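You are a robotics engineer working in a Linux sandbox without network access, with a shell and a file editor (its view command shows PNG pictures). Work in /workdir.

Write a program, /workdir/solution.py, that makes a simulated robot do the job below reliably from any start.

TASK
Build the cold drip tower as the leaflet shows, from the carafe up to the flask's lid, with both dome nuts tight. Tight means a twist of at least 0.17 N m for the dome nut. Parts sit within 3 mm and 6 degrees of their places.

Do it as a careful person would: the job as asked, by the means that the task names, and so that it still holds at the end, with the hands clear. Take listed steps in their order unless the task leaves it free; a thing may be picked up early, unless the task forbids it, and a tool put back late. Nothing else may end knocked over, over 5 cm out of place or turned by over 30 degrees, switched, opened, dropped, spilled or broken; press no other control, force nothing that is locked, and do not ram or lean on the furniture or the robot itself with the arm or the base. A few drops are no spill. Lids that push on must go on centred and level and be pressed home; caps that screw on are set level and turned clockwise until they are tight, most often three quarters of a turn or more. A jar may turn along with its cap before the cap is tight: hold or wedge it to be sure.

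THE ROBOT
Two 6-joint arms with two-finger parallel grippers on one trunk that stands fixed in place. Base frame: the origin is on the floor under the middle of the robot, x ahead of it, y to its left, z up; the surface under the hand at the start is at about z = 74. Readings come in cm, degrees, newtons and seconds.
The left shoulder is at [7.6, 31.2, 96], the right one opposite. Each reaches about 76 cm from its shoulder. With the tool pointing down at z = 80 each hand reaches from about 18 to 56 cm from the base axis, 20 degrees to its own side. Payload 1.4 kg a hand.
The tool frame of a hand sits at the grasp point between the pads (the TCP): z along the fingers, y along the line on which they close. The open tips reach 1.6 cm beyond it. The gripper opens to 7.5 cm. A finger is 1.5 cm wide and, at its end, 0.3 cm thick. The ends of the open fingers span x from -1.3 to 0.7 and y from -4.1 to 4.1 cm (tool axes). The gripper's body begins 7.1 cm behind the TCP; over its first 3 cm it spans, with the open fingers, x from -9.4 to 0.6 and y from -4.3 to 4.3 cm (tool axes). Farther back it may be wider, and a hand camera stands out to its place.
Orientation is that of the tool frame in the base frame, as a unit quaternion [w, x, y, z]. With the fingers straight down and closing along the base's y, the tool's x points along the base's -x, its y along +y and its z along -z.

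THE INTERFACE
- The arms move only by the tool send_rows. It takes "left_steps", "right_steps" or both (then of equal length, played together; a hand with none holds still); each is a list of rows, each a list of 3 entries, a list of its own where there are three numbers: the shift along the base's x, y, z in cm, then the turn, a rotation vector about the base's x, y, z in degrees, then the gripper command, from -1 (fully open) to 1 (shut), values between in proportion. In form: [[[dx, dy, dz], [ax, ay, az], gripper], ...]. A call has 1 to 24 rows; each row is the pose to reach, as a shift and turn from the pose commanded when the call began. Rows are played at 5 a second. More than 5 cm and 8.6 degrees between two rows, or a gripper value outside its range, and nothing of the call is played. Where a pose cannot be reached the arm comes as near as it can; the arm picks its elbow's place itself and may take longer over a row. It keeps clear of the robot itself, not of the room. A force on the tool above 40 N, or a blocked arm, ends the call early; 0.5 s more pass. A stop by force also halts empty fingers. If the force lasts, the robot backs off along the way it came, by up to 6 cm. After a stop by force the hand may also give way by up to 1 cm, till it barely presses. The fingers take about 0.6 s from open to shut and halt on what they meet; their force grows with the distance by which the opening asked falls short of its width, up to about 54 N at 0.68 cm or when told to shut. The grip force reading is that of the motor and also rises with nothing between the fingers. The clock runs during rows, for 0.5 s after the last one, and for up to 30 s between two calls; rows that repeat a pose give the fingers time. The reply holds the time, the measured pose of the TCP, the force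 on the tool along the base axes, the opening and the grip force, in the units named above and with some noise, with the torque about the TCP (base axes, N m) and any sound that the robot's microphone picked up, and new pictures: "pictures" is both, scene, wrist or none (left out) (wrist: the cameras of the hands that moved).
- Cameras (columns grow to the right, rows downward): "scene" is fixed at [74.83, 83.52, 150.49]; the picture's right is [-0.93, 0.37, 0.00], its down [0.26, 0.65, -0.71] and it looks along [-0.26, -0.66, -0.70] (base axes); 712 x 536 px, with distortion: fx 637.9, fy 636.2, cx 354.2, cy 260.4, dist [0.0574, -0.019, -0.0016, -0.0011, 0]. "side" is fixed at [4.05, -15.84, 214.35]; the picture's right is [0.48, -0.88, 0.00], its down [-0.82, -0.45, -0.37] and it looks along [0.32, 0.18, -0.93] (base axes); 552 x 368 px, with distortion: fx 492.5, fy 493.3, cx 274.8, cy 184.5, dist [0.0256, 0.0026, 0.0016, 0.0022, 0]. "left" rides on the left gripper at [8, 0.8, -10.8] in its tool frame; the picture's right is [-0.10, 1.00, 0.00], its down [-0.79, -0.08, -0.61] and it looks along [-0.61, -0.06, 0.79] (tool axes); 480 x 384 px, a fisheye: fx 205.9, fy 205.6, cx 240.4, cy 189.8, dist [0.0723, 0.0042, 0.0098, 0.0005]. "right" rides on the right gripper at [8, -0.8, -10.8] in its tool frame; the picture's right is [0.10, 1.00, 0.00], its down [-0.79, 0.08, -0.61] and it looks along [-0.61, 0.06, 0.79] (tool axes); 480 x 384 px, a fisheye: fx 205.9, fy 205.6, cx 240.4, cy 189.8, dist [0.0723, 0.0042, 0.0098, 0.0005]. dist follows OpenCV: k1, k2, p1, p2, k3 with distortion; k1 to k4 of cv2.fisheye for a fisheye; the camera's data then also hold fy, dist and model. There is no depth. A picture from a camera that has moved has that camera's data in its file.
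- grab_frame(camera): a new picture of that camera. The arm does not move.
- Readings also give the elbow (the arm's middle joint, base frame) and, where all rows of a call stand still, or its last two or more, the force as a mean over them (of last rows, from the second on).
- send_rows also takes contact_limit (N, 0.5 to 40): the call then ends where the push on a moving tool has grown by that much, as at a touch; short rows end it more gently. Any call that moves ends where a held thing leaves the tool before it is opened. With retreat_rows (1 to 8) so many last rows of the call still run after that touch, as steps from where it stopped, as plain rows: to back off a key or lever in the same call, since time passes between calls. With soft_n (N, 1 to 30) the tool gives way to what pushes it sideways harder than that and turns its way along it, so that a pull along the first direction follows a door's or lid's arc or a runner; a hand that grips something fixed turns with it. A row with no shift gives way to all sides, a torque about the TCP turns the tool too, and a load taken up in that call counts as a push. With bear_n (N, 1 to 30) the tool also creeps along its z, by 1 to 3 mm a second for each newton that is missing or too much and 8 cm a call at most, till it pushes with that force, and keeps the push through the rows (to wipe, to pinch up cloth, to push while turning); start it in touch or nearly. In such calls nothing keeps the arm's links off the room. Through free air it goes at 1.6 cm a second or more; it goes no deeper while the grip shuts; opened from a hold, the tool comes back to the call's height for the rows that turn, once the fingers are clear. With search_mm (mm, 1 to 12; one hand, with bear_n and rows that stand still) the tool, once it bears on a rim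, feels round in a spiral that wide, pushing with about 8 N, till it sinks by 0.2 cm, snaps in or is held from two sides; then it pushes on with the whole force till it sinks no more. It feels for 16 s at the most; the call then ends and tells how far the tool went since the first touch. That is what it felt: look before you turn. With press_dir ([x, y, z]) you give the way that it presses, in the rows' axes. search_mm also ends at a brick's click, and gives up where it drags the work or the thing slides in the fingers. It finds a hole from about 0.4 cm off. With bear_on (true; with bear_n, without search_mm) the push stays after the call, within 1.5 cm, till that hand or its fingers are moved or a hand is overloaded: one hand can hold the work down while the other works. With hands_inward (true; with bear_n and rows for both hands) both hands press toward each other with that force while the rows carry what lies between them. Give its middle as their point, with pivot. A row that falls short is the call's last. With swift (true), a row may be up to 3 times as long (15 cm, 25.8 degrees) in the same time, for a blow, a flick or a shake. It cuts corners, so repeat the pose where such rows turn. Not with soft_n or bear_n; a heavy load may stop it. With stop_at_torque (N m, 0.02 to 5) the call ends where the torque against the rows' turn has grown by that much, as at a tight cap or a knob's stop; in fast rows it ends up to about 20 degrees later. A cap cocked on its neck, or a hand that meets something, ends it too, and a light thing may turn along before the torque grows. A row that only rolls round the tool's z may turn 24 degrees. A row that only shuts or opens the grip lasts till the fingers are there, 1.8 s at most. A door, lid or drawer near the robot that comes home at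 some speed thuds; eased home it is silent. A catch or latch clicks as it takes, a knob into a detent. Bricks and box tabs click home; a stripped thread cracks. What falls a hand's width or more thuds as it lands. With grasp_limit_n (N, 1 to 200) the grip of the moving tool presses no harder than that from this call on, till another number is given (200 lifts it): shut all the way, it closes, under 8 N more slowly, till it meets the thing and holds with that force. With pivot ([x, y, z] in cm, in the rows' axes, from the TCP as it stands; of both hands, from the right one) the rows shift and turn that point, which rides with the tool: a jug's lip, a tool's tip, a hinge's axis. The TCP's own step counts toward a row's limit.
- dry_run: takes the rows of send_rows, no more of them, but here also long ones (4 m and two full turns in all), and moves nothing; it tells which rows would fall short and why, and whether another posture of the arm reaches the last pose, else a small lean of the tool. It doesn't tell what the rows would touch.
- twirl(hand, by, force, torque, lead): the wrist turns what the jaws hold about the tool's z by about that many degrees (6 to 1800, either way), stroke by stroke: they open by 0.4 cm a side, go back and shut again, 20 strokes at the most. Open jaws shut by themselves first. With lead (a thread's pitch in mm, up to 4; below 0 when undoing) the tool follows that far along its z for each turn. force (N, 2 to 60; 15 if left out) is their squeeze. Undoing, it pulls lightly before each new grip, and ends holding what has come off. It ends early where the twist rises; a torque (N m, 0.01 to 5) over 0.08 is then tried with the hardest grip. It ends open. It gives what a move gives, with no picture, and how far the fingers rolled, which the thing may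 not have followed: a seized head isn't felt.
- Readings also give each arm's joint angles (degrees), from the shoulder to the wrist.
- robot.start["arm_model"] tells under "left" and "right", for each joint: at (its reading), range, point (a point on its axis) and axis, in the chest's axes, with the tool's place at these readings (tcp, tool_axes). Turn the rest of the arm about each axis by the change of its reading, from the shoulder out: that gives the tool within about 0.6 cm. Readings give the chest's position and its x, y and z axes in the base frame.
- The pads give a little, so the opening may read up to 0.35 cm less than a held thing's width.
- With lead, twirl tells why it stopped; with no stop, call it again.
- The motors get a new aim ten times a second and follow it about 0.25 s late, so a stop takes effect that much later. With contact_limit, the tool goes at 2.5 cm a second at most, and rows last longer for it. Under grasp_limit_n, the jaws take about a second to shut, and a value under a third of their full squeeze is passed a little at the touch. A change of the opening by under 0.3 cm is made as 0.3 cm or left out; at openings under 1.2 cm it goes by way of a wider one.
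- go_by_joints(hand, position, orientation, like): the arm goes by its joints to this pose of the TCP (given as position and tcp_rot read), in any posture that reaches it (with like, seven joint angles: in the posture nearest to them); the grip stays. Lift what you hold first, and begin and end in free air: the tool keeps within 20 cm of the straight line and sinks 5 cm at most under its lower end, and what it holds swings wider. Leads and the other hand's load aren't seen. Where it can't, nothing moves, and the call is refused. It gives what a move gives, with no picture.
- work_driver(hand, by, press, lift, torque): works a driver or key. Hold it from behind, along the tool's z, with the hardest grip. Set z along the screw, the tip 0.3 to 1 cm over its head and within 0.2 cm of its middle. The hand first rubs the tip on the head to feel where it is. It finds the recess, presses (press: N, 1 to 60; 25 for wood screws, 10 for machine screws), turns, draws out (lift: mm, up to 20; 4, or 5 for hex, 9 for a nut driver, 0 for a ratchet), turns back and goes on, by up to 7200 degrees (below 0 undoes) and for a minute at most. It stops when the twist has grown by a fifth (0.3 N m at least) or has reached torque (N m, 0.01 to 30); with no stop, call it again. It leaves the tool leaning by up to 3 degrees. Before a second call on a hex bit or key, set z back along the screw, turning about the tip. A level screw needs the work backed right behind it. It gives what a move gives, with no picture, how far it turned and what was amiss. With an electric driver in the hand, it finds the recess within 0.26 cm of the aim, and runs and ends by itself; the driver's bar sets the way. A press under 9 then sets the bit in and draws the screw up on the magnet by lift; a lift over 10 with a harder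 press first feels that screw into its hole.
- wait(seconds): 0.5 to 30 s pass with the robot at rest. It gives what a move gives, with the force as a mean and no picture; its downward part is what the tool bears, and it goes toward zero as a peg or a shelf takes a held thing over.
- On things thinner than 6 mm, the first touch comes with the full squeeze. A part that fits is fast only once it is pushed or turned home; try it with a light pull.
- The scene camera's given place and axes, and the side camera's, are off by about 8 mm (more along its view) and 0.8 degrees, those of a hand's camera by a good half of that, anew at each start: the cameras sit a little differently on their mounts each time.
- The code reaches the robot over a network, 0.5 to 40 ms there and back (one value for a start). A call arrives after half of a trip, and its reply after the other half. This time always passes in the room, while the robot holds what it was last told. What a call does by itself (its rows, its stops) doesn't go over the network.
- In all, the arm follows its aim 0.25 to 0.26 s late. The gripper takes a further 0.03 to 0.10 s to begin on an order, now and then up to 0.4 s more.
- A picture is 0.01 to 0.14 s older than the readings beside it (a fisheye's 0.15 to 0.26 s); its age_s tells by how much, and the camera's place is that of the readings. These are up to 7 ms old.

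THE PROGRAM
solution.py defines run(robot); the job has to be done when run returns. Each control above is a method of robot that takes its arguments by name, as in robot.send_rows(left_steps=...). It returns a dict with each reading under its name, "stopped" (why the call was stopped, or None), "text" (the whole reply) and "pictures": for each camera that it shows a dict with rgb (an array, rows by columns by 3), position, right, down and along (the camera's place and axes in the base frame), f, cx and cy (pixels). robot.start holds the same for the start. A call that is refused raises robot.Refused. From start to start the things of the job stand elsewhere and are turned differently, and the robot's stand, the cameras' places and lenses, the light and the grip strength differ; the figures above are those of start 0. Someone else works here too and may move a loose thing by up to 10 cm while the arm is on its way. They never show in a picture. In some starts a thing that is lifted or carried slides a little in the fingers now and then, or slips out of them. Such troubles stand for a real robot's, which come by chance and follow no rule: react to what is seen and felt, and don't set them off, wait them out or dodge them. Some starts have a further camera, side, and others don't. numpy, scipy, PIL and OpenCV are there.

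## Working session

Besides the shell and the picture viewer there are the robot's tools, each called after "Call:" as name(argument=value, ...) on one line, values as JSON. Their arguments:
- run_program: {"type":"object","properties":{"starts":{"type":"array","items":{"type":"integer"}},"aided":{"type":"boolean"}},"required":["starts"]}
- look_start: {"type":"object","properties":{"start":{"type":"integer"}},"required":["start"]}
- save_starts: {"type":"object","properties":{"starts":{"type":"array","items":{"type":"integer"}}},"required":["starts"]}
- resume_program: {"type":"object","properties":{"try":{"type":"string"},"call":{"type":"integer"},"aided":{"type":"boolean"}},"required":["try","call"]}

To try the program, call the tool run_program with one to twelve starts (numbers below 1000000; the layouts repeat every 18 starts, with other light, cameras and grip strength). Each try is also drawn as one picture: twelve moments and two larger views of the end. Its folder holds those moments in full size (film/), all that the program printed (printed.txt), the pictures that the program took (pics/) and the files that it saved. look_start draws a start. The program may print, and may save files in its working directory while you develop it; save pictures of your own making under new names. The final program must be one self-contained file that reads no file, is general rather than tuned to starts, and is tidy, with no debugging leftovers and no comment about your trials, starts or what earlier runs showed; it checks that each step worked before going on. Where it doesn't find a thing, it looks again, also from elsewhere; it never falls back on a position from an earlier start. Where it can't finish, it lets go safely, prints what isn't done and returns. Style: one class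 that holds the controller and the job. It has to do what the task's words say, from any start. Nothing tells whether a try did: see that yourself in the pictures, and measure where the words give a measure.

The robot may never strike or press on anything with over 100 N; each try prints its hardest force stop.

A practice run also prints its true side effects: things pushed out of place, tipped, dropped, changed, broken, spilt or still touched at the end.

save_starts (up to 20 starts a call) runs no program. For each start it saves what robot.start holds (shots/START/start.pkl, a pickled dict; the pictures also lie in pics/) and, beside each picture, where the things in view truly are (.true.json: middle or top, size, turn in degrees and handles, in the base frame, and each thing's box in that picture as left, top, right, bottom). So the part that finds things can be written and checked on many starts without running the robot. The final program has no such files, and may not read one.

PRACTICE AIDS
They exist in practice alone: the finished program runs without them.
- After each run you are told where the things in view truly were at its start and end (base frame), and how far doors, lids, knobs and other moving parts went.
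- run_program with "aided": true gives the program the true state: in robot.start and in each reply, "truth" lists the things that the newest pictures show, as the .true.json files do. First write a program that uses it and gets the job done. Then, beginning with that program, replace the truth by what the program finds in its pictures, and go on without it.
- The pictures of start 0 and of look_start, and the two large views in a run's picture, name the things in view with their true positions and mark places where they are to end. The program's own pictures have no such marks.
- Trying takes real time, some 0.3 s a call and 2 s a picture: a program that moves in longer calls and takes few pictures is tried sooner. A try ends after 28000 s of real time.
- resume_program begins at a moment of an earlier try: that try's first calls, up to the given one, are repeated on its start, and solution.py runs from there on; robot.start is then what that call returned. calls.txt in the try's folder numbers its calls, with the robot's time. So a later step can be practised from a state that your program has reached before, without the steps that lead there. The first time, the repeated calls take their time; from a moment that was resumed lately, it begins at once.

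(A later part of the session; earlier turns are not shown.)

```bash
cd /workdir && wc -l dev/*.py && cat go.sh lg.sh && cat dev/geo.py dev/arm.py
```

```text
    84 dev/arm.py
    16 dev/cache.py
    59 dev/cam.py
   118 dev/debug.py
    94 dev/dv.py
    22 dev/errmodel.py
    53 dev/fitfingers.py
    28 dev/fitshape.py
    27 dev/flask1.py
    28 dev/fr.py
     8 dev/fr2.py
    16 dev/fr3.py
    13 dev/fr4.py
   122 dev/geo.py
   894 dev/job.py
   585 dev/job_v1.py
   659 dev/job_v2.py
   672 dev/job_v3.py
    59 dev/kin.py
    48 dev/lab.py
    34 dev/nut1.py
    11 dev/nut2.py
    13 dev/parts_view.py
   455 dev/plan.py
   258 dev/plan_v2.py
   260 dev/plan_v3.py
    47 dev/seal1.py
   181 dev/shapes.py
    16 dev/sheet.py
    23 dev/show.py
     8 dev/site1.py
    15 dev/site2.py
    22 dev/site3.py
     9 dev/t1.py
    24 dev/t2.py
    20 dev/t3.py
    16 dev/t4.py
    20 dev/t5.py
    12 dev/t6.py
     7 dev/t7.py
    13 dev/top.py
   322 dev/vision.py
    34 dev/world.py
  5425 total
#!/bin/bash
# usage: go.sh [state.pkl] ['python action body']
cat > /workdir/solution.py <<EOT
import os; os.environ['OMP_NUM_THREADS']=os.environ['OPENBLAS_NUM_THREADS']='1'
import sys; sys.path.insert(0,'/workdir/dev')
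import debug
from debug import *
def action(b):
    ${2:-b.build()}
def run(robot): debug.run(robot,'$1',action)
EOT
#!/bin/bash
# lg.sh run [from-pattern] : short log
f=$(ls -d /workdir/runs/${1}*/ | head -1)log.txt
grep -v -e ' look ' -e '^  File' -e '^    ' $f | sed -n "/${2:-.}/,\$p" | sed 's/  */ /g; s/\[ /[/g' | cut -c1-${W:-190}
import itertools
from functools import lru_cache
from types import SimpleNamespace as Record

import cv2
import numpy as np
from scipy.spatial import ConvexHull
from scipy.spatial.distance import cdist
from scipy.spatial.transform import Rotation

# ---------------------------------------------------------------- poses (cm, degrees)

UP = np.array([0.0, 0.0, 1.0])


def unit(v):
    v = np.asarray(v, float)
    return v / (np.sqrt((v * v).sum(-1, keepdims=True)) + 1e-12)


def norm(v):
    return float(np.linalg.norm(v))


def wrap(angle, period=360.0):
    return (angle + period / 2) % period - period / 2


def turn(rotvec):
    return cv2.Rodrigues(np.radians(np.asarray(rotvec, float)))[0]


def turn_of(matrix):
    return np.degrees(Rotation.from_matrix(matrix).as_rotvec())


def yaw(angle):
    return turn([0, 0, angle])


def heading(v):
    return float(np.degrees(np.arctan2(v[1], v[0])))


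def toward(angle):
    return np.array([np.cos(np.radians(angle)), np.sin(np.radians(angle)), 0.0])


def pose(rotation=None, position=(0, 0, 0)):
    T = np.eye(4)
    if rotation is not None:
        T[:3, :3] = rotation
    T[:3, 3] = position
    return T


def inverse(T):
    return np.linalg.inv(T)


def apply(T, points):
    return np.asarray(points, float) @ T[:3, :3].T + T[:3, 3]


def shifted(T, shift):
    return pose(T[:3, :3], T[:3, 3] + shift)


def raised(T, height):
    return shifted(T, height * UP)


def twisted(T, twist):
    """T shifted by twist[:3] and turned about its own origin by twist[3:]."""
    return pose(turn(twist[3:]) @ T[:3, :3], T[:3, 3] + twist[:3])


def twist_between(A, B):
    return np.concatenate([B[:3, 3] - A[:3, 3], turn_of(B[:3, :3] @ A[:3, :3].T)])


def lever(offset):
    """The matrix that carries a twist over to a point at this offset."""
    M = np.eye(6)
    M[:3, 3:] = np.radians(np.cross(np.eye(3), offset)).T
    return M


def about(point, rotvec):
    """The motion that turns round a point."""
    R = turn(rotvec)
    return pose(R, np.asarray(point) - R @ point)


def swing(a, b):
    """The shortest rotation vector that takes direction a to direction b."""
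    axis = np.cross(a, b)
    return unit(axis) * np.degrees(np.arctan2(norm(axis), np.dot(a, b)))


def lean_of(T):
    return norm(swing(T[:3, 2], UP))


def tool_axes(azimuth, tilt, roll=0.0):
    """Fingers that point down, leaned forward by tilt along the azimuth."""
    return yaw(azimuth) @ turn([0, -tilt, 0]) @ np.diag([-1.0, 1.0, -1.0]) @ yaw(roll)


def azimuth_of(T):
    return wrap(heading(T[:3, 1]) - 90)


def steps_between(A, B, stride, swivel):
    """Even steps from A, which is left out, to B."""
    twist = twist_between(A, B)
    count = max(1, int(np.ceil(max(norm(twist[:3]) / stride, norm(twist[3:]) / swivel))))
    return [twisted(A, twist * k / count) for k in range(1, count + 1)]


def steps_through(poses, stride, swivel):
    return [T for A, B in zip(poses, poses[1:]) for T in steps_between(A, B, stride, swivel)]
from geo import *

# ---------------------------------------------------------------- the arms

SIDES = ('left', 'right')
OTHER = {'left': 'right', 'right': 'left'}
OUTWARD = {'left': 1, 'right': -1}
SHOULDERS = {'left': np.array([6.0, 30.0, 96.0]), 'right': np.array([6.0, -30.0, 96.0])}
SHOULDER_OFFSET, UPPER_ARM, FOREARM, ELBOW_BEND, WRIST_LINK = 2.0, 26.4, 25.23, 13.76, 7.41
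WRIST_TO_TCP = np.array([4.4, 0.0, 16.65])
JOINT_STIFFNESS = np.array([1.4, 1.4, 1.4, 0.17, 0.17, 0.17])  # N m per degree
JOINT_LIMITS = np.array([[-140, 140], [-88, 118], [ELBOW_BEND + 8, 175], [-88, 88], [-88, 88], [-118, 118]])


def nearer_side(point):
    return min(SIDES, key=lambda side: norm(point - SHOULDERS[side]))


def posture(side, T):
    """The joint angles, axes and places that put the tool at T, or None out of reach."""
    wrist = T[:3, 3] - T[:3, :3] @ WRIST_TO_TCP
    offset = wrist - SHOULDERS[side]
    sweep = heading(offset)
    ahead, across = toward(sweep), toward(sweep + 90)
    z = T[:3, 2]
    pitch = np.arctan2(z @ ahead, z[2]) % (2 * np.pi)
    link = np.sin(pitch) * ahead + np.cos(pitch) * UP
    hinge = np.cos(pitch) * ahead - np.sin(pitch) * UP
    span = offset - SHOULDER_OFFSET * ahead - WRIST_LINK * link
    cosine = (span @ span - UPPER_ARM ** 2 - FOREARM ** 2) / (2 * UPPER_ARM * FOREARM)
    if abs(cosine) > 1:
        return None
    bend = np.arccos(cosine)
    lift = np.arctan2(span @ ahead, span[2]) - np.arctan2(FOREARM * np.sin(bend), UPPER_ARM + FOREARM * cosine)
    shoulder = SHOULDERS[side] + SHOULDER_OFFSET * ahead
    elbow = shoulder + UPPER_ARM * (np.sin(lift) * ahead + np.cos(lift) * UP)
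    lift, bend, pitch = np.degrees([lift, bend + np.radians(ELBOW_BEND), pitch])
    angles = np.array([sweep, lift, bend, pitch - lift - bend, np.degrees(np.arcsin(z @ across)),
                       heading([hinge @ T[:3, 0], -hinge @ T[:3, 1]])])
    return Record(angles=angles, axes=np.array([UP, across, across, across, -hinge, z]),
                  places=np.array([SHOULDERS[side], shoulder, elbow, shoulder + span, wrist, wrist]),
                  margin=min((angles - JOINT_LIMITS[:, 0]).min(), (JOINT_LIMITS[:, 1] - angles).min()))


def joint_rates(side, T):
    """The tool's twist per degree of each joint."""
    joints = posture(side, T)
    if joints is None:
        return joint_rates(side, shifted(T, 0.02 * (SHOULDERS[side] - T[:3, 3])))
    return np.hstack([np.radians(np.cross(joints.axes, T[:3, 3] - joints.places)), joints.axes]).T


@lru_cache(maxsize=None)
def usual_rates(side):
    return joint_rates(side, pose(tool_axes(0, 30), SHOULDERS[side] * [0, 0.6, 0] + [42, 0, 88]))


def error_rates(side, T):
    """How an arm's errors twist the true tool away from a reading T: six joint offsets, a constant and a wandering twist."""
    rates = joint_rates(side, T)
    rates[:3] -= usual_rates(side)[:3]
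    return np.hstack([rates, np.eye(6), np.eye(6)])


def give(side, T, force, torque=(0, 0, 0)):
    """The twist by which the command has to lead the soft arm for the tool to exert this force and torque."""
    rates = joint_rates(side, T)
    return rates @ (rates.T @ np.r_[np.degrees(force) / 100, torque] / JOINT_STIFFNESS)


def leaning_on(side, T, force):
    """The command at which the soft arm, held up at T, exerts this force."""
    bend = joint_rates(side, T)[:3].T @ np.degrees(force) / 100 / JOINT_STIFFNESS
    for _ in range(4):
        T = twisted(T, joint_rates(side, T) @ bend / 4)
    return T


def link_balls(joints):
    """Centres and radii of balls that cover the arm from its upper link to the wrist."""
    _, shoulder, elbow, knuckle, wrist, _ = joints.places
    centres = [(shoulder + elbow) / 2, elbow, *np.linspace(elbow, knuckle, 5)[1:], wrist,
               wrist + 2.5 * joints.axes[4], wrist - 2.5 * joints.axes[4]]
    return np.array(centres), np.array([5.0, 6.0, 4.5, 4.0, 4.0, 4.5, 4.2, 4.0, 4.0])
```

```bash
cd /workdir && cat dev/shapes.py
```

```text
from geo import *

# ---------------------------------------------------------------- shapes

# Each material's chroma (log red/green, log blue/green, against the table's), its spread, and its range of log brightness.
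COLOURS = dict(
    walnut=(0.15, -0.04, 0.07, 0.09, 3.2, 4.6), brass=(0.1, -0.5, 0.16, 0.2, 3.4, 5.2), steel=(-0.06, 0.1, 0.08, 0.11, 3.7, 5.5),
    white=(-0.135, 0.215, 0.045, 0.06, 4.0, 5.6), red=(0.55, 0.04, 0.17, 0.1, 3.2, 4.8), beech=(0.05, -0.07, 0.05, 0.07, 4.1, 5.2),
    blue=(-0.27, 0.43, 0.13, 0.2, 3.3, 4.5), maroon=(0.33, 0.06, 0.2, 0.11, 3.3, 4.5), brown=(0.11, -0.08, 0.12, 0.12, 3.1, 4.3),
    glass=(-0.12, 0.1, 0.2, 0.2, 3.6, 5.4), tray=(-0.25, 0.2, 0.06, 0.07, 3.7, 4.9), black=(0, 0, 0.2, 0.25, 0, 3.8))
TABLE = 74.0
TRAY_FLOOR = 0.4
OPEN = 7.5
ROD_SPAN, ROD_TOP, SLEEVE_TOP, BASE_TOP = 7.8, 27.6, 13.5, 2.15
RODS = ((-ROD_SPAN, 0), (ROD_SPAN, 0))


def cone(r0, z0, r1, z1, colour, at=(0, 0), kind='cone', spacing=1.0):
    return Record(kind=kind, r0=r0, z0=z0, r1=r1, z1=z1, at=np.array(at, float), colour=colour, spacing=spacing, flat=False,
                  opaque=kind != 'bore' and colour != 'glass', middle=np.array([*at, (z0 + z1) / 2]))


def bore(r, z, colour, at=(0, 0)):
    return cone(r, z, r, z, colour, at, kind='bore')


def band(r, z0, z1, colour):
    return cone(r, z0, r, z1, colour, kind='band')


def lathe(colour, *profile):
    """Stacked cones from (radius, height) points."""
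    solids = [cone(*a, *b, colour) for a, b in zip(profile, profile[1:]) if b[1] > a[1]]
    for solid, above in zip(solids, solids[1:] + [None]):
        solid.flat = colour != 'glass' and solid.r1 > 1.5 and (above is None or above.r0 < solid.r1)
    return solids


def hull(corners, colour=None, lines=(), opaque=True, spacing=1.0):
    corners = np.array(list(corners), float)
    planes = ConvexHull(corners).equations
    planes = planes[np.unique(planes.round(4), axis=0, return_index=True)[1]]
    return Record(kind='hull', corners=corners, planes=planes, colour=colour, lines=lines, opaque=opaque, spacing=spacing,
                  middle=corners.mean(0))


def box(xs, ys, zs, opaque=True):
    return hull(itertools.product(xs, ys, zs), opaque=opaque)


def slab(hx, hy, corner, z0, z1, colour, opaque=True, spacing=1.5, shadowed=False):
    """A plate with rounded corners; the lower edges of a shadowed one are of no use in a picture."""
    arcs = np.radians(np.arange(4)[:, None] * 90 + (np.linspace(0, 90, 4) if corner else np.zeros(1)))
    signs = np.array([[1, 1], [-1, 1], [-1, -1], [1, -1]])[:, None]
    outline = (signs * [hx - corner, hy - corner] + corner * np.stack([np.cos(arcs), np.sin(arcs)], -1)).reshape(-1, 2)
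    low, high = (np.c_[outline, np.full(len(outline), z)] for z in (z0, z1))
    lines = [(high[i - 1], high[i], True) for i in range(len(outline))] + [(a, b, False) for a, b in zip(low, high)]
    lines += [(low[i - 1], low[i], False) for i in range(len(outline)) if not shadowed]
    return hull(np.vstack([low, high]), colour, lines, opaque, spacing)


def solid_balls(solid):
    """Balls (x, y, z, radius) that stand for a solid when clearances are measured."""
    if solid.kind == 'hull':
        low, high = solid.corners.min(0), solid.corners.max(0)
        axes = [np.linspace(a, b, 2 + int((b - a) / (1.2 * solid.spacing))) for a, b in zip(low, high)]
        points = np.array(list(itertools.product(*axes)))
        depth = (points @ solid.planes[:, :3].T + solid.planes[:, 3]).max(1)
        points = np.vstack([solid.corners, points[np.abs(depth) < 0.5]])
        return np.c_[points, np.full(len(points), 0.05)]
    balls = []
    for t in np.linspace(0, 1, 2 + int((solid.z1 - solid.z0) / 0.9)):
        r, z = solid.r0 + t * (solid.r1 - solid.r0), solid.z0 + t * (solid.z1 - solid.z0)
        if r < 0.85:
            balls.append([*solid.at, z, r])
        else:
            balls += [[*(solid.at + r * toward(a)[:2]), z, 0.05] for a in np.linspace(0, 360, int(6 * r) + 2)[1:]]
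    return np.array(balls)


def shape(solids):
    for solid in solids:
        solid.skin = solid_balls(solid)[:, :3] if solid.kind == 'hull' else np.array([
            [*(solid.at + r * toward(a)[:2]), z] for r, z in ((solid.r0, solid.z0), (solid.r1, solid.z1)) for a in range(0, 360, 20)])
    balls = np.vstack([solid_balls(solid) for solid in solids])
    low, high = (balls[:, :3] - balls[:, 3:] * [1, 1, 0]).min(0), (balls[:, :3] + balls[:, 3:] * [1, 1, 0]).max(0)
    is_round = all(s.kind != 'hull' for s in solids)
    outer = slab(high[0], high[1], high[0] - 0.01 if is_round else 0, low[2], high[2], None)
    return Record(solids=solids, balls=balls, middle=(low + high) / 2, size=norm(high - low) / 2, radius=high[0],
                  height=high[2], round=is_round, outer=outer)


SHAPES = dict(
    base=shape([slab(11, 6.5, 0, 0.3, BASE_TOP, 'walnut', spacing=2, shadowed=True), bore(3.0, BASE_TOP, 'walnut')] + [
        solid for at in RODS for solid in (cone(0.77, BASE_TOP, 0.77, SLEEVE_TOP, 'brass', at, spacing=2),
                                           cone(0.38, SLEEVE_TOP, 0.38, ROD_TOP - 0.25, 'steel', at, spacing=2),
                                           cone(0.38, ROD_TOP - 0.25, 0.2, ROD_TOP, 'steel', at, spacing=2))]),
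    shelf=shape([slab(9.5, 2.89, 1.17, 0, 1.2, 'walnut'), bore(2.1, 1.2, 'walnut')] + [bore(0.5, 1.2, 'walnut', at) for at in RODS]),
    tray=shape([slab(13.5, 15.1, 1.3, 0, 0.85, 'tray', opaque=False, spacing=3, shadowed=True)]),
    carafe=shape(lathe('glass', (2.92, 0), (2.92, 5.7), (2.11, 7.55)) + [band(2.13, 7.55, 8.56, 'brown')]),
    beaker=shape(lathe('glass', (1.9, 0), (1.9, 1.2), (2.8, 1.2), (2.8, 6.18)) + [band(2.82, 6.18, 7.19, 'maroon')]),
    flask=shape(lathe('glass', (1.13, 0), (1.13, 1.85), (2.89, 2.75), (2.89, 8.51)) + [band(2.91, 8.51, 9.5, 'blue')]),
    collar=shape(lathe('white', (1.55, 0), (1.55, 0.87), (2.5, 0.87), (2.5, 2.18)) + [bore(2.19, 2.18, 'white')]),
    dish=shape(lathe('white', (2.3, 0), (2.3, 0.65), (2.9, 0.65), (2.9, 1.7)) + [bore(2.13, 1.7, 'white')]),
    filter=shape(lathe('white', (2.37, 0), (2.37, 0.57), (0.3, 0.57), (0.3, 3.2), (0.69, 3.2), (0.69, 4.52), (0.54, 4.68))),
    seal=shape(lathe('red', (1.76, 0), (1.76, 1.46), (2.21, 1.46), (2.21, 2.25)) + [bore(1.21, 2.25, 'red')]),
    lid=shape(lathe('beech', (2.45, 0), (2.45, 0.65), (2.94, 0.65), (2.94, 1.34), (2.83, 1.5), (0.78, 1.5), (0.78, 2.88), (0.58, 3.08))),
    valve=shape(lathe('brass', (0.1, 0), (0.72, 1.45), (1.97, 1.45), (1.97, 2.17), (2.48, 2.17), (2.48, 4)) + [bore(1.84, 4, 'brass')]),
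    nut=shape(lathe('brass', (1.2, 0), (1.2, 1.15), (1.04, 1.72), (0.85, 2.02), (0.33, 2.37))),
    spacer=shape(lathe('brass', (0.79, 0), (0.79, 10.5))))


@lru_cache(maxsize=None)
def hand_shape(side, gap):
    """The gripper and its camera in the tool's frame."""
    tip = [(x, y, 1.62) for x in (0.65, -0.4) for y in (0, 0.3)]
    neck = [(0.65, 0, -1.13), (0.65, 0.78, -1.13), (-2.95, 0, -1.13), (-2.95, 0.6, -1.13)]
    root = list(itertools.product((0.75, -6.2), (0, 2.65), (-4.7, -5.6)))
    horn = list(itertools.product((0.75, -9.4), (0, 2.65), (-4.7, -5.6))) + [(0.75, 0, -7.2), (-9.4, 0, -7.2)]
    solids = [hull((np.array(corners) + [0, gap / 2, 0]) * [1, sign, 1])
              for corners in (tip + neck, neck + root, horn) for sign in (-1, 1)]
    y = 0.8 if side == 'left' else -0.8
    solids += [box((-9.4, 0.8), (-3.2, 3.2), (-7.2, -5.3)), box((-9.4, 0.8), (-4.9, 4.9), (-8.8, -6.9)),
               box((-7.5, -1.3), (-3.1, 3.1), (-16, -8.8)), box((-1.3, 8), (-1.3, 1.3), (-11.5, -10.3), opaque=False),
               box((6.5, 9.5), (y - 1.2, y + 1.2), (-12.3, -9.3), opaque=False)]
    hand = shape(solids)
    most = max(len(solid.planes) for solid in solids)
    hand.planes = np.array([np.resize(solid.planes, (most, 4)) for solid in solids])
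    hand.corners = np.vstack([solid.corners for solid in solids])
    hand.owners = np.concatenate([np.full(len(solid.corners), i) for i, solid in enumerate(solids)])
    return hand


def finger_outline(gap):
    """Points on the fingers' outline as their own camera sees it, with tangents, outward directions and colours."""
    lines = (((0.63, 0.29, 1.52), (0.64, 0.75, -1.13), 12, 1), ((0.64, 0.75, -1.13), (0.65, 1.62, -3.2), 14, 1),
             ((-1.01, -0.01, 1.03), (-4.75, 0.2, -3.24), 20, -1))
    rows = []
    for sign, (a, b, count, outward) in itertools.product((-1, 1), lines):
        a, b = ((np.array(p) + [0, gap / 2, 0]) * [1, sign, 1] for p in (a, b))
        rows += [(a + (k + 0.5) / count * (b - a), unit(b - a), [0, sign * outward, 0], COLOURS['black'], 1) for k in range(count)]
    return [np.array(column, float) for column in zip(*rows)]


def body(name, T):
    return Record(name=name, T=np.array(T), shape=SHAPES[name], holder=None, grip=None, slot=None, doubted=False)


def middle_of(thing):
    return apply(thing.T, thing.shape.middle)


def among(thing, things):
    return any(thing is other for other in things)


def upright_rests(name):
    """The poses in which a thing stands as it is laid out, relative to a point of the table."""
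    height = dict(base=0.0, tray=0.0, shelf=1.3).get(name, TRAY_FLOOR)
    return [pose(yaw(angle), height * UP) for angle in ([0] if SHAPES[name].round else np.arange(0, 180, 7.5))]


def overlap(a, b):
    reach = sum(thing.shape.outer.corners[:, 1].max() for thing in (a, b))
    return 'tray' not in (a.name, b.name) and norm((middle_of(a) - middle_of(b))[:2]) < 0.8 * reach


def within(thing, vessel):
    """Whether this is the filter down in the beaker, where its faint edges are lost among those of the glass."""
    x, y, z = apply(inverse(vessel.T), thing.T[:3, 3])
    return (thing.name, vessel.name) == ('filter', 'beaker') and np.hypot(x, y) < 1 and z < vessel.shape.height - 0.3


def beyond(thing, points):
    """How far points lie outside a thing's ground plan."""
    return (np.abs(apply(inverse(thing.T), points)[..., :2]) - thing.shape.outer.corners[:, :2].max(0)).max(-1)


def table_cells(low, high, step):
    xs, ys = (np.arange(a, b, step) for a, b in zip(low, high))
    return np.array(list(itertools.product(xs, ys, [TABLE])))
```

```bash
cd /workdir && cat dev/vision.py
```

```text
from geo import *
from shapes import *

# ---------------------------------------------------------------- pictures

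EDGE_NOISE, EDGE_BIAS, EDGES_THAT_COUNT = 0.7, 0.2, 50


def camera_pose(picture):
    u, _, vt = np.linalg.svd(np.array([picture['right'], picture['down'], picture['along']], float).T)
    return pose(u @ vt, picture['position'])


def make_view(picture, eye, cast):
    """A hand camera's picture with its log brightness and chroma; eye is the camera's pose."""
    rgb = picture['rgb'].astype(np.float32)
    log = np.log(cv2.GaussianBlur(rgb, (0, 0), 0.7) + 6)
    tone = np.dstack([np.log(rgb.mean(2) + 12), log[..., 0] - log[..., 1] - cast[0], log[..., 2] - log[..., 1] - cast[1]])
    return Record(rgb=rgb, tone=tone.astype(np.float32), eye=eye, f=np.array([picture['f'], picture['fy']]),
                  c=np.array([picture['cx'], picture['cy']]), k=np.asarray(picture['dist'], float))


def pixels(view, points):
    q = (points - view.eye[:3, 3]) @ view.eye[:3, :3]
    r = np.hypot(q[..., 0], q[..., 1]) + 1e-9
    t = np.arctan2(r, q[..., 2])
    bent = t * np.polyval(np.r_[view.k[::-1], 1.0], t * t)
    return q[..., :2] * (bent / r)[..., None] * view.f + view.c


def sample(image, uv):
    uv = np.asarray(uv, np.float32)
    return cv2.remap(image, uv[..., 0], uv[..., 1], cv2.INTER_LINEAR, borderMode=cv2.BORDER_REPLICATE)


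def in_picture(view, uv, border=3):
    u, v = uv[..., 0], uv[..., 1]
    height, width = view.rgb.shape[:2]
    inside = (u > border) & (u < width - 1 - border) & (v > border) & (v < height - 1 - border)
    return inside & (np.hypot(u - view.c[0], v - view.c[1]) < 1.12 * view.f[0])


def table_chroma(view):
    """The chroma of the bare table, which is the brighter part of the area ahead."""
    uv = pixels(view, np.array(list(itertools.product(range(32, 72, 2), range(-16, 36, 2), [TABLE]))))
    tone = sample(view.tone, uv[in_picture(view, uv)][None])[0]
    return np.median(tone[tone[:, 0] > np.median(tone[:, 0]), 1:], 0)


def crosses(solid, eye, ends):
    """Which of the segments from the eye to the ends pass through a solid."""
    ray = ends - eye
    if solid.kind == 'hull':
        rate, depth = ray @ solid.planes[:, :3].T, solid.planes[:, :3] @ eye + solid.planes[:, 3]
        t = -depth / np.where(np.abs(rate) < 1e-9, 1e-9, rate)
        entering = rate < -1e-9
        return np.maximum(np.where(entering, t, 0).max(1), 0) < np.minimum(np.where(entering, 1, t).min(1), 1)
    dz = np.where(np.abs(ray[:, 2]) < 1e-9, 1e-9, ray[:, 2])
    ta, tb = (solid.z0 - eye[2]) / dz, (solid.z1 - eye[2]) / dz
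    lo, hi = np.maximum(np.minimum(ta, tb), 0), np.minimum(np.maximum(ta, tb), 1)
    slope = (solid.r1 - solid.r0) / (solid.z1 - solid.z0)
    r, dr, e = solid.r0 + slope * (eye[2] - solid.z0), slope * dz, eye[:2] - solid.at
    a, b, c = (ray[:, :2] ** 2).sum(1) - dr * dr, ray[:, :2] @ e - r * dr, e @ e - r * r
    a = np.where(np.abs(a) < 1e-9, 1e-9, a)
    if solid.kind == 'band':
        root = np.sqrt(np.maximum(b * b - a * c, 0))
        t = np.stack([-b - root, -b + root]) / a
        return (root > 0) & ((t > lo) & (t < hi)).any(0)
    t = np.stack([lo, hi, np.clip(-b / a, lo, np.maximum(lo, hi))])
    return (lo < hi) & ((a * t * t + 2 * b * t + c).min(0) < 0)


def hidden(eye, points, things, glass=False):
    """Which of the points the things hide from the eye, or else which of them lie behind their glass."""
    rays = unit(points - eye)
    ends, blocked = points - 0.12 * rays, np.zeros(len(points), bool)
    for thing in things:
        offset = middle_of(thing) - eye
        along = np.clip(rays @ offset, 0, np.linalg.norm(points - eye, axis=1))
        if not (np.linalg.norm(offset - along[:, None] * rays, axis=1) < thing.shape.size).any():
            continue
        back = inverse(thing.T)
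        local_eye, local_ends = apply(back, eye), apply(back, ends)
        for solid in thing.shape.solids:
            if solid.colour == 'glass' if glass else solid.opaque:
                blocked |= crosses(solid, local_eye, local_ends)
    return blocked


def solid_edges(solid, eye, step):
    """Candidate edges of a solid in its own frame: points, tangents, points within the material, and which are creases."""
    out = []

    def ring(r, z, within, crease):
        count = int(np.clip(2 * np.pi * r / step, 12, 72))
        a = (np.arange(count) + 0.5) * 2 * np.pi / count + np.arctan2(*(eye[:2] - solid.at)[::-1])
        radial, centre = np.stack([np.cos(a), np.sin(a), 0 * a], 1), np.append(solid.at, 0)
        tangents = radial[:, [1, 0, 2]] * [-1, 1, 0]
        out.append((centre + z * UP + r * radial, tangents, centre + within[1] * UP + within[0] * radial, crease))

    def line(a, b, within, crease=False):
        count = int(np.clip(round(norm(b - a) / step), 1, 40))
        points = a + np.outer((np.arange(count) + 0.5) / count, b - a)
        out.append((points, np.tile(unit(b - a), (count, 1)), np.tile(within, (count, 1)), crease))

    if solid.kind == 'hull':
        for a, b, upper in solid.lines:
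            line(a, b, np.append(solid.middle[:2], a[2] - 0.01) if upper else solid.middle, upper and eye[2] > a[2] + 2)
    elif solid.kind == 'bore':
        ring(solid.r0, solid.z0, (solid.r0 + 0.2, solid.z0), True)
    else:
        e = eye[:2] - solid.at
        steepness = (eye[2] - solid.z1) / (norm(e) + 1e-9) if solid.flat else 0
        if solid.kind == 'band':
            for z in (solid.z0, solid.z1):
                ring(solid.r0, z, (solid.r0, solid.middle[2]), True)
        else:
            ring(solid.r1, solid.z1, (0, solid.z1 if steepness > 0.35 else solid.middle[2]), steepness > 0.35)
            if steepness < 0.9:
                ring(solid.r0, solid.z0, (0, solid.middle[2]), False)
        cosine = (solid.r0 + (solid.r1 - solid.r0) * (eye[2] - solid.z0) / (solid.z1 - solid.z0)) / (norm(e) + 1e-9)
        if abs(cosine) < 0.95 and steepness < 0.9:
            for sign in (-1, 1):
                radial = toward(heading(e) + sign * np.degrees(np.arccos(cosine)))
                line(np.append(solid.at, solid.z0) + solid.r0 * radial, np.append(solid.at, solid.z1) + solid.r1 * radial, solid.middle)
    points, tangents, within = (np.vstack([o[i] for o in out]) for i in range(3))
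    return points, tangents, within, np.concatenate([np.full(len(o[0]), o[3]) for o in out])


def outline_of(view, thing, spacing=3.0):
    """A thing's contours and creases in its own frame, with tangents, outward directions, colours and weights."""
    eye = apply(inverse(thing.T), view.eye[:3, 3])
    found = []
    for solid in thing.shape.solids:
        step = spacing * solid.spacing * max(norm(solid.middle - eye), 8.0) / view.f[0]
        points, tangents, within, crease = solid_edges(solid, eye, step)
        outward = unit(np.cross(points - eye, tangents))
        outward *= np.where(((within - points) * outward).sum(1) > 0, -1, 1)[:, None]
        beside = eye + 3 * (points - eye + outward * np.linalg.norm(points - eye, axis=1)[:, None] * 0.5 / view.f[0])
        keep = np.ones(len(points), bool)
        for other in thing.shape.solids:
            if other.kind in ('cone', 'hull') and other.colour == solid.colour:
                keep &= ~crosses(other, eye, beside)
        keep |= crease
        found.append((points[keep], tangents[keep], outward[keep], np.tile(COLOURS[solid.colour], (keep.sum(), 1)),
                      np.full(keep.sum(), 0.2 if solid.colour == 'glass' else 1.0)))
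    return [np.concatenate(column) for column in zip(*found)]


def project(view, T, outline):
    """An outline at pose T as edges in the picture, with their normals and their motion per cm."""
    points, tangents, outward = apply(T, outline[0]), outline[1] @ T[:3, :3].T, outline[2] @ T[:3, :3].T
    uv = pixels(view, points)
    rate = (pixels(view, points[:, None] + 0.01 * np.eye(3)) - uv[:, None]).transpose(0, 2, 1) * 100
    normal = unit(np.einsum('nij,nj->ni', rate, tangents)[:, ::-1] * [1, -1])
    normal *= np.sign(np.einsum('ni,nij,nj->n', normal, rate, outward))[:, None]
    return Record(points=points, uv=uv, normal=normal, rate=rate, colours=outline[3], weights=outline[4])


def seen_outline(view, thing, others, spacing=3.0):
    outline = outline_of(view, thing, spacing)
    points = apply(thing.T, outline[0])
    keep = in_picture(view, pixels(view, points))
    keep[keep] = ~hidden(view.eye[:3, 3], points[keep], [thing, *others])
    outline[4][hidden(view.eye[:3, 3], points, others, glass=True)] *= 0.2
    return [column[keep] for column in outline]


def twist_rate(edges, origin):
    """How the edges move in the picture per unit of twist about the origin."""
    return np.concatenate([edges.rate, np.radians(np.cross((edges.points - origin)[:, None, :], edges.rate))], -1)


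def likeness(tone, colours):
    """How well tones fit materials."""
    miss = ((tone[..., 1:] - colours[..., :2]) / colours[..., 2:4]) ** 2
    light = np.maximum(np.maximum(colours[..., 4] - tone[..., 0], tone[..., 0] - colours[..., 5]), 0) / 0.3
    return 1 / (1 + (0.25 * (miss[..., 0] + miss[..., 1]) + light * light) ** 2)


def edge_score(view, inside, outside, colours):
    inner, outer = sample(view.tone, inside), sample(view.tone, outside)
    step = (inner - outer) ** 2
    contrast = step[..., 0] + 5 * (step[..., 1] + step[..., 2])
    return contrast / (contrast + 0.04) * (0.15 + 0.85 * likeness(inner, colours)) * (1 - 0.4 * likeness(outer, colours))


def search(view, edges, rate, count=1500):
    """The mix of the rate's columns, each about one at the most, that lays the edges best on the picture."""
    pick = np.linspace(0, len(edges.uv) - 1, min(len(edges.uv), 140)).astype(int)
    uv, normal, colours, weights, rate = (a[pick].astype(np.float32) for a in (edges.uv, edges.normal, edges.colours, edges.weights, rate))
    width = float(np.sqrt((rate ** 2).sum((1, 2)).mean()))
    random = np.random.default_rng(0)
    best = np.zeros((1, 6), np.float32)
    for scale, keep in ((1.15, 30), (0.4, 12), (0.16, 5), (0.06, 1)):
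        trials = np.repeat(best, count // len(best), 0)
        trials = np.vstack([best, trials + scale * random.standard_normal(trials.shape)]).astype(np.float32)
        moved = uv + (trials @ rate.reshape(-1, 6).T).reshape(len(trials), -1, 2)
        reach = normal * float(np.clip(0.25 * width * scale, 1.3, 3.5))
        score = edge_score(view, moved - reach, moved + reach, colours)
        score = (score * in_picture(view, moved)) @ weights / weights.sum() - 0.003 * (trials ** 2).sum(1)
        best = trials[np.argsort(-score)[:keep]]
        count = max(count // 2, 200)
        if width * scale < 1.5:
            break
    return best[0]


def find_edges(view, edges, reach):
    """How far along its normal the picture shows each edge, and how clearly."""
    steps = np.arange(-reach - 1, reach + 1.01, 0.5)
    line = edges.uv[:, None] + steps[:, None] * edges.normal[:, None]
    side = edges.normal[:, None, ::-1] * [0.8, -0.8]
    profile = (sample(view.rgb, line - side) + sample(view.rgb, line) + sample(view.rgb, line + side)) / 3
    slope = profile[:, 2:] - profile[:, :-2]
    grey = slope.mean(2, keepdims=True)
    slope = np.sqrt(grey[..., 0] ** 2 + 4 * ((slope - grey) ** 2).mean(2))
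    strength = slope / (0.5 * profile[:, 1:-1].mean(2) + 25)
    middle = steps[2:-2]
    peak = (slope[:, 1:-1] >= slope[:, :-2]) & (slope[:, 1:-1] > slope[:, 2:])
    fits = 0.3 + 0.7 * likeness(sample(view.tone, line[:, 2:-2] - 1.5 * edges.normal[:, None]), edges.colours[:, None])
    clear = strength[:, 1:-1] ** 2 / (strength[:, 1:-1] ** 2 + 0.01) * fits * peak
    index = np.argmax(clear * np.exp(-0.5 * (middle / (0.8 * reach)) ** 2), 1)
    rows = np.arange(len(index))
    a, b, c = (slope[rows, index + i] for i in range(3))
    return middle[index] + 0.25 * np.clip((a - c) / np.minimum(a - 2 * b + c, -1e-6), -1, 1), clear[rows, index]


def fit(view, start, covariance, outline_at):
    """Lays an outline on the picture, beginning at a pose whose twist has this covariance.

    Gives the pose, the share of the edges that were found, and the picture's evidence on the twist in information form;
    None where too little of the outline is in view."""
    outline = outline_at(start)
    if outline[4].sum() < 10:
        return None
    covariance = covariance + 1e-8 * np.eye(6)
    root = np.linalg.cholesky(covariance)
    edges = project(view, start, outline)
    twist = root @ search(view, edges, twist_rate(edges, start[:3, 3]) @ root)
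    prior = np.zeros((7, 7))
    prior[:6, :6], prior[6, 6] = np.linalg.inv(covariance), EDGE_BIAS ** -2
    estimate = np.append(twist, 0.0)
    for reach, renew in ((3, True), (2.5, False), (2, True), (1.5, False)):
        T = twisted(start, estimate[:6])
        outline = outline_at(T) if renew else outline
        if outline[4].sum() < 10:
            return None
        edges = project(view, T, outline)
        offset, clear = find_edges(view, edges, reach)
        rows = np.c_[np.einsum('ni,nij->nj', edges.normal, twist_rate(edges, T[:3, 3])), np.ones(len(offset))]
        offset = offset + rows[:, :6] @ estimate[:6]
        for width in (reach, reach / 2, max(reach / 3, 0.7)):
            weight = clear * np.sqrt(edges.weights) / (1 + ((offset - rows @ estimate) / width) ** 2) ** 2
            weight *= min(1.0, EDGES_THAT_COUNT / (weight.sum() + 1e-9)) / EDGE_NOISE ** 2
            information, evidence = (rows.T * weight) @ rows, (rows.T * weight) @ offset
            estimate = np.linalg.solve(information + prior, evidence)
    found = (np.abs(offset - rows @ estimate) < 0.8) * np.minimum(clear / 0.4, 1)
    link = information[:6, 6] / (information[6, 6] + prior[6, 6])
    tint = likeness(sample(view.tone, (edges.uv - 1.5 * edges.normal)[None])[0], edges.colours)
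    return Record(T=twisted(start, estimate[:6]), count=edges.weights.sum(), share=np.average(found, weights=edges.weights),
                  tint=np.average(tint, weights=edges.weights),
                  information=information[:6, :6] - np.outer(link, information[6, :6]), evidence=evidence[:6] - link * evidence[6])


def fit_thing(view, thing, covariance, others, squash=np.eye(4)):
    def outline_at(T):
        points, *rest = seen_outline(view, Record(T=T @ squash, shape=thing.shape), others)
        return [apply(squash, points), *rest]

    return fit(view, thing.T, covariance, outline_at)


def fit_mount(view, mount, gap):
    """Where the camera truly sits on the hand, from the outline of the fingers."""
    spread = lever(-mount[:3, 3]) @ np.diag([0.4, 0.4, 0.45, 0.3, 0.3, 0.3])
    result = fit(Record(**{**vars(view), 'eye': mount}), np.eye(4), spread @ spread.T, lambda T: finger_outline(gap))
    return inverse(result.T) @ mount


def covered(view, things):
    """A mask of the picture's border and of what these things fill in it."""
    grid = np.dstack(np.meshgrid(np.arange(view.rgb.shape[1]), np.arange(view.rgb.shape[0])))
    mask = (~in_picture(view, grid)).astype(np.uint8)
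    for thing in things:
        for solid in thing.shape.solids:
            points = apply(thing.T, solid.skin)
            points = points[unit(points - view.eye[:3, 3]) @ view.eye[:3, 2] > 0.2]
            if solid.opaque and solid.kind != 'band' and len(points) > 3:
                cv2.fillConvexPoly(mask, cv2.convexHull(pixels(view, points).round().astype(np.int32)), 1)
    return mask


def scan(view, name, rests, cells, step, mask):
    """Tries a shape in each of these resting poses at each cell of the table. Gives the best distinct poses with their scores."""
    shape, foot, scored = SHAPES[name], view.eye[:3, 3] * [1, 1, 0], []
    cells = cells[sample(mask, pixels(view, cells + UP)[None])[0] == 0] if shape.size < 8 else cells
    cells = cells[(unit(cells - view.eye[:3, 3]) @ view.eye[:3, 2] > 0.4) & (np.linalg.norm(cells - view.eye[:3, 3], axis=1) < 75)]
    if not len(cells):
        return []
    radial = unit((cells - foot) * [1, 1, 0])
    frames = np.stack([radial, np.cross(UP, radial), 0 * radial + UP], 1).astype(np.float32)
    distance = np.linalg.norm((cells - foot)[:, :2], axis=1)
    rings = (np.arctan2(distance, view.eye[2, 3] - TABLE) / 0.2).astype(int)
    for ring, rest in itertools.product(np.unique(rings), rests):
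        chosen = np.flatnonzero(rings == ring)
        model = Record(T=shifted(rest, foot + [distance[chosen].mean(), 0, TABLE]), shape=shape)
        outline = outline_of(view, model)
        index = np.flatnonzero(~hidden(view.eye[:3, 3], apply(model.T, outline[0]), [model]) & (outline[4] > 0.5))
        points, _, outward, colours, _ = (column[index[np.linspace(0, len(index) - 1, 40).astype(int)]] for column in outline)
        inside, outside = (pixels(view, apply(rest, points + sign * 0.55 * step * outward) @ frames[chosen] + cells[chosen, None])
                           for sign in (-1, 1))
        open_ = (sample(mask, inside) | sample(mask, outside)) == 0
        score = (edge_score(view, inside, outside, colours) * open_).sum(1) / (0.7 * open_.sum(1) + 12)
        scored += [(score[k], pose(frames[chosen[k]].T, cells[chosen[k]]) @ rest, rest) for k in np.argsort(-score)[:40]]
    best = []
    for score, T, rest in sorted(scored, key=lambda pair: -pair[0]):
        if all(norm(apply(T, shape.middle) - apply(other, shape.middle)) > 2.5 * step for _, other, _ in best):
            best.append((score, T, rest))
            if len(best) == 5:
                break
    return best
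```

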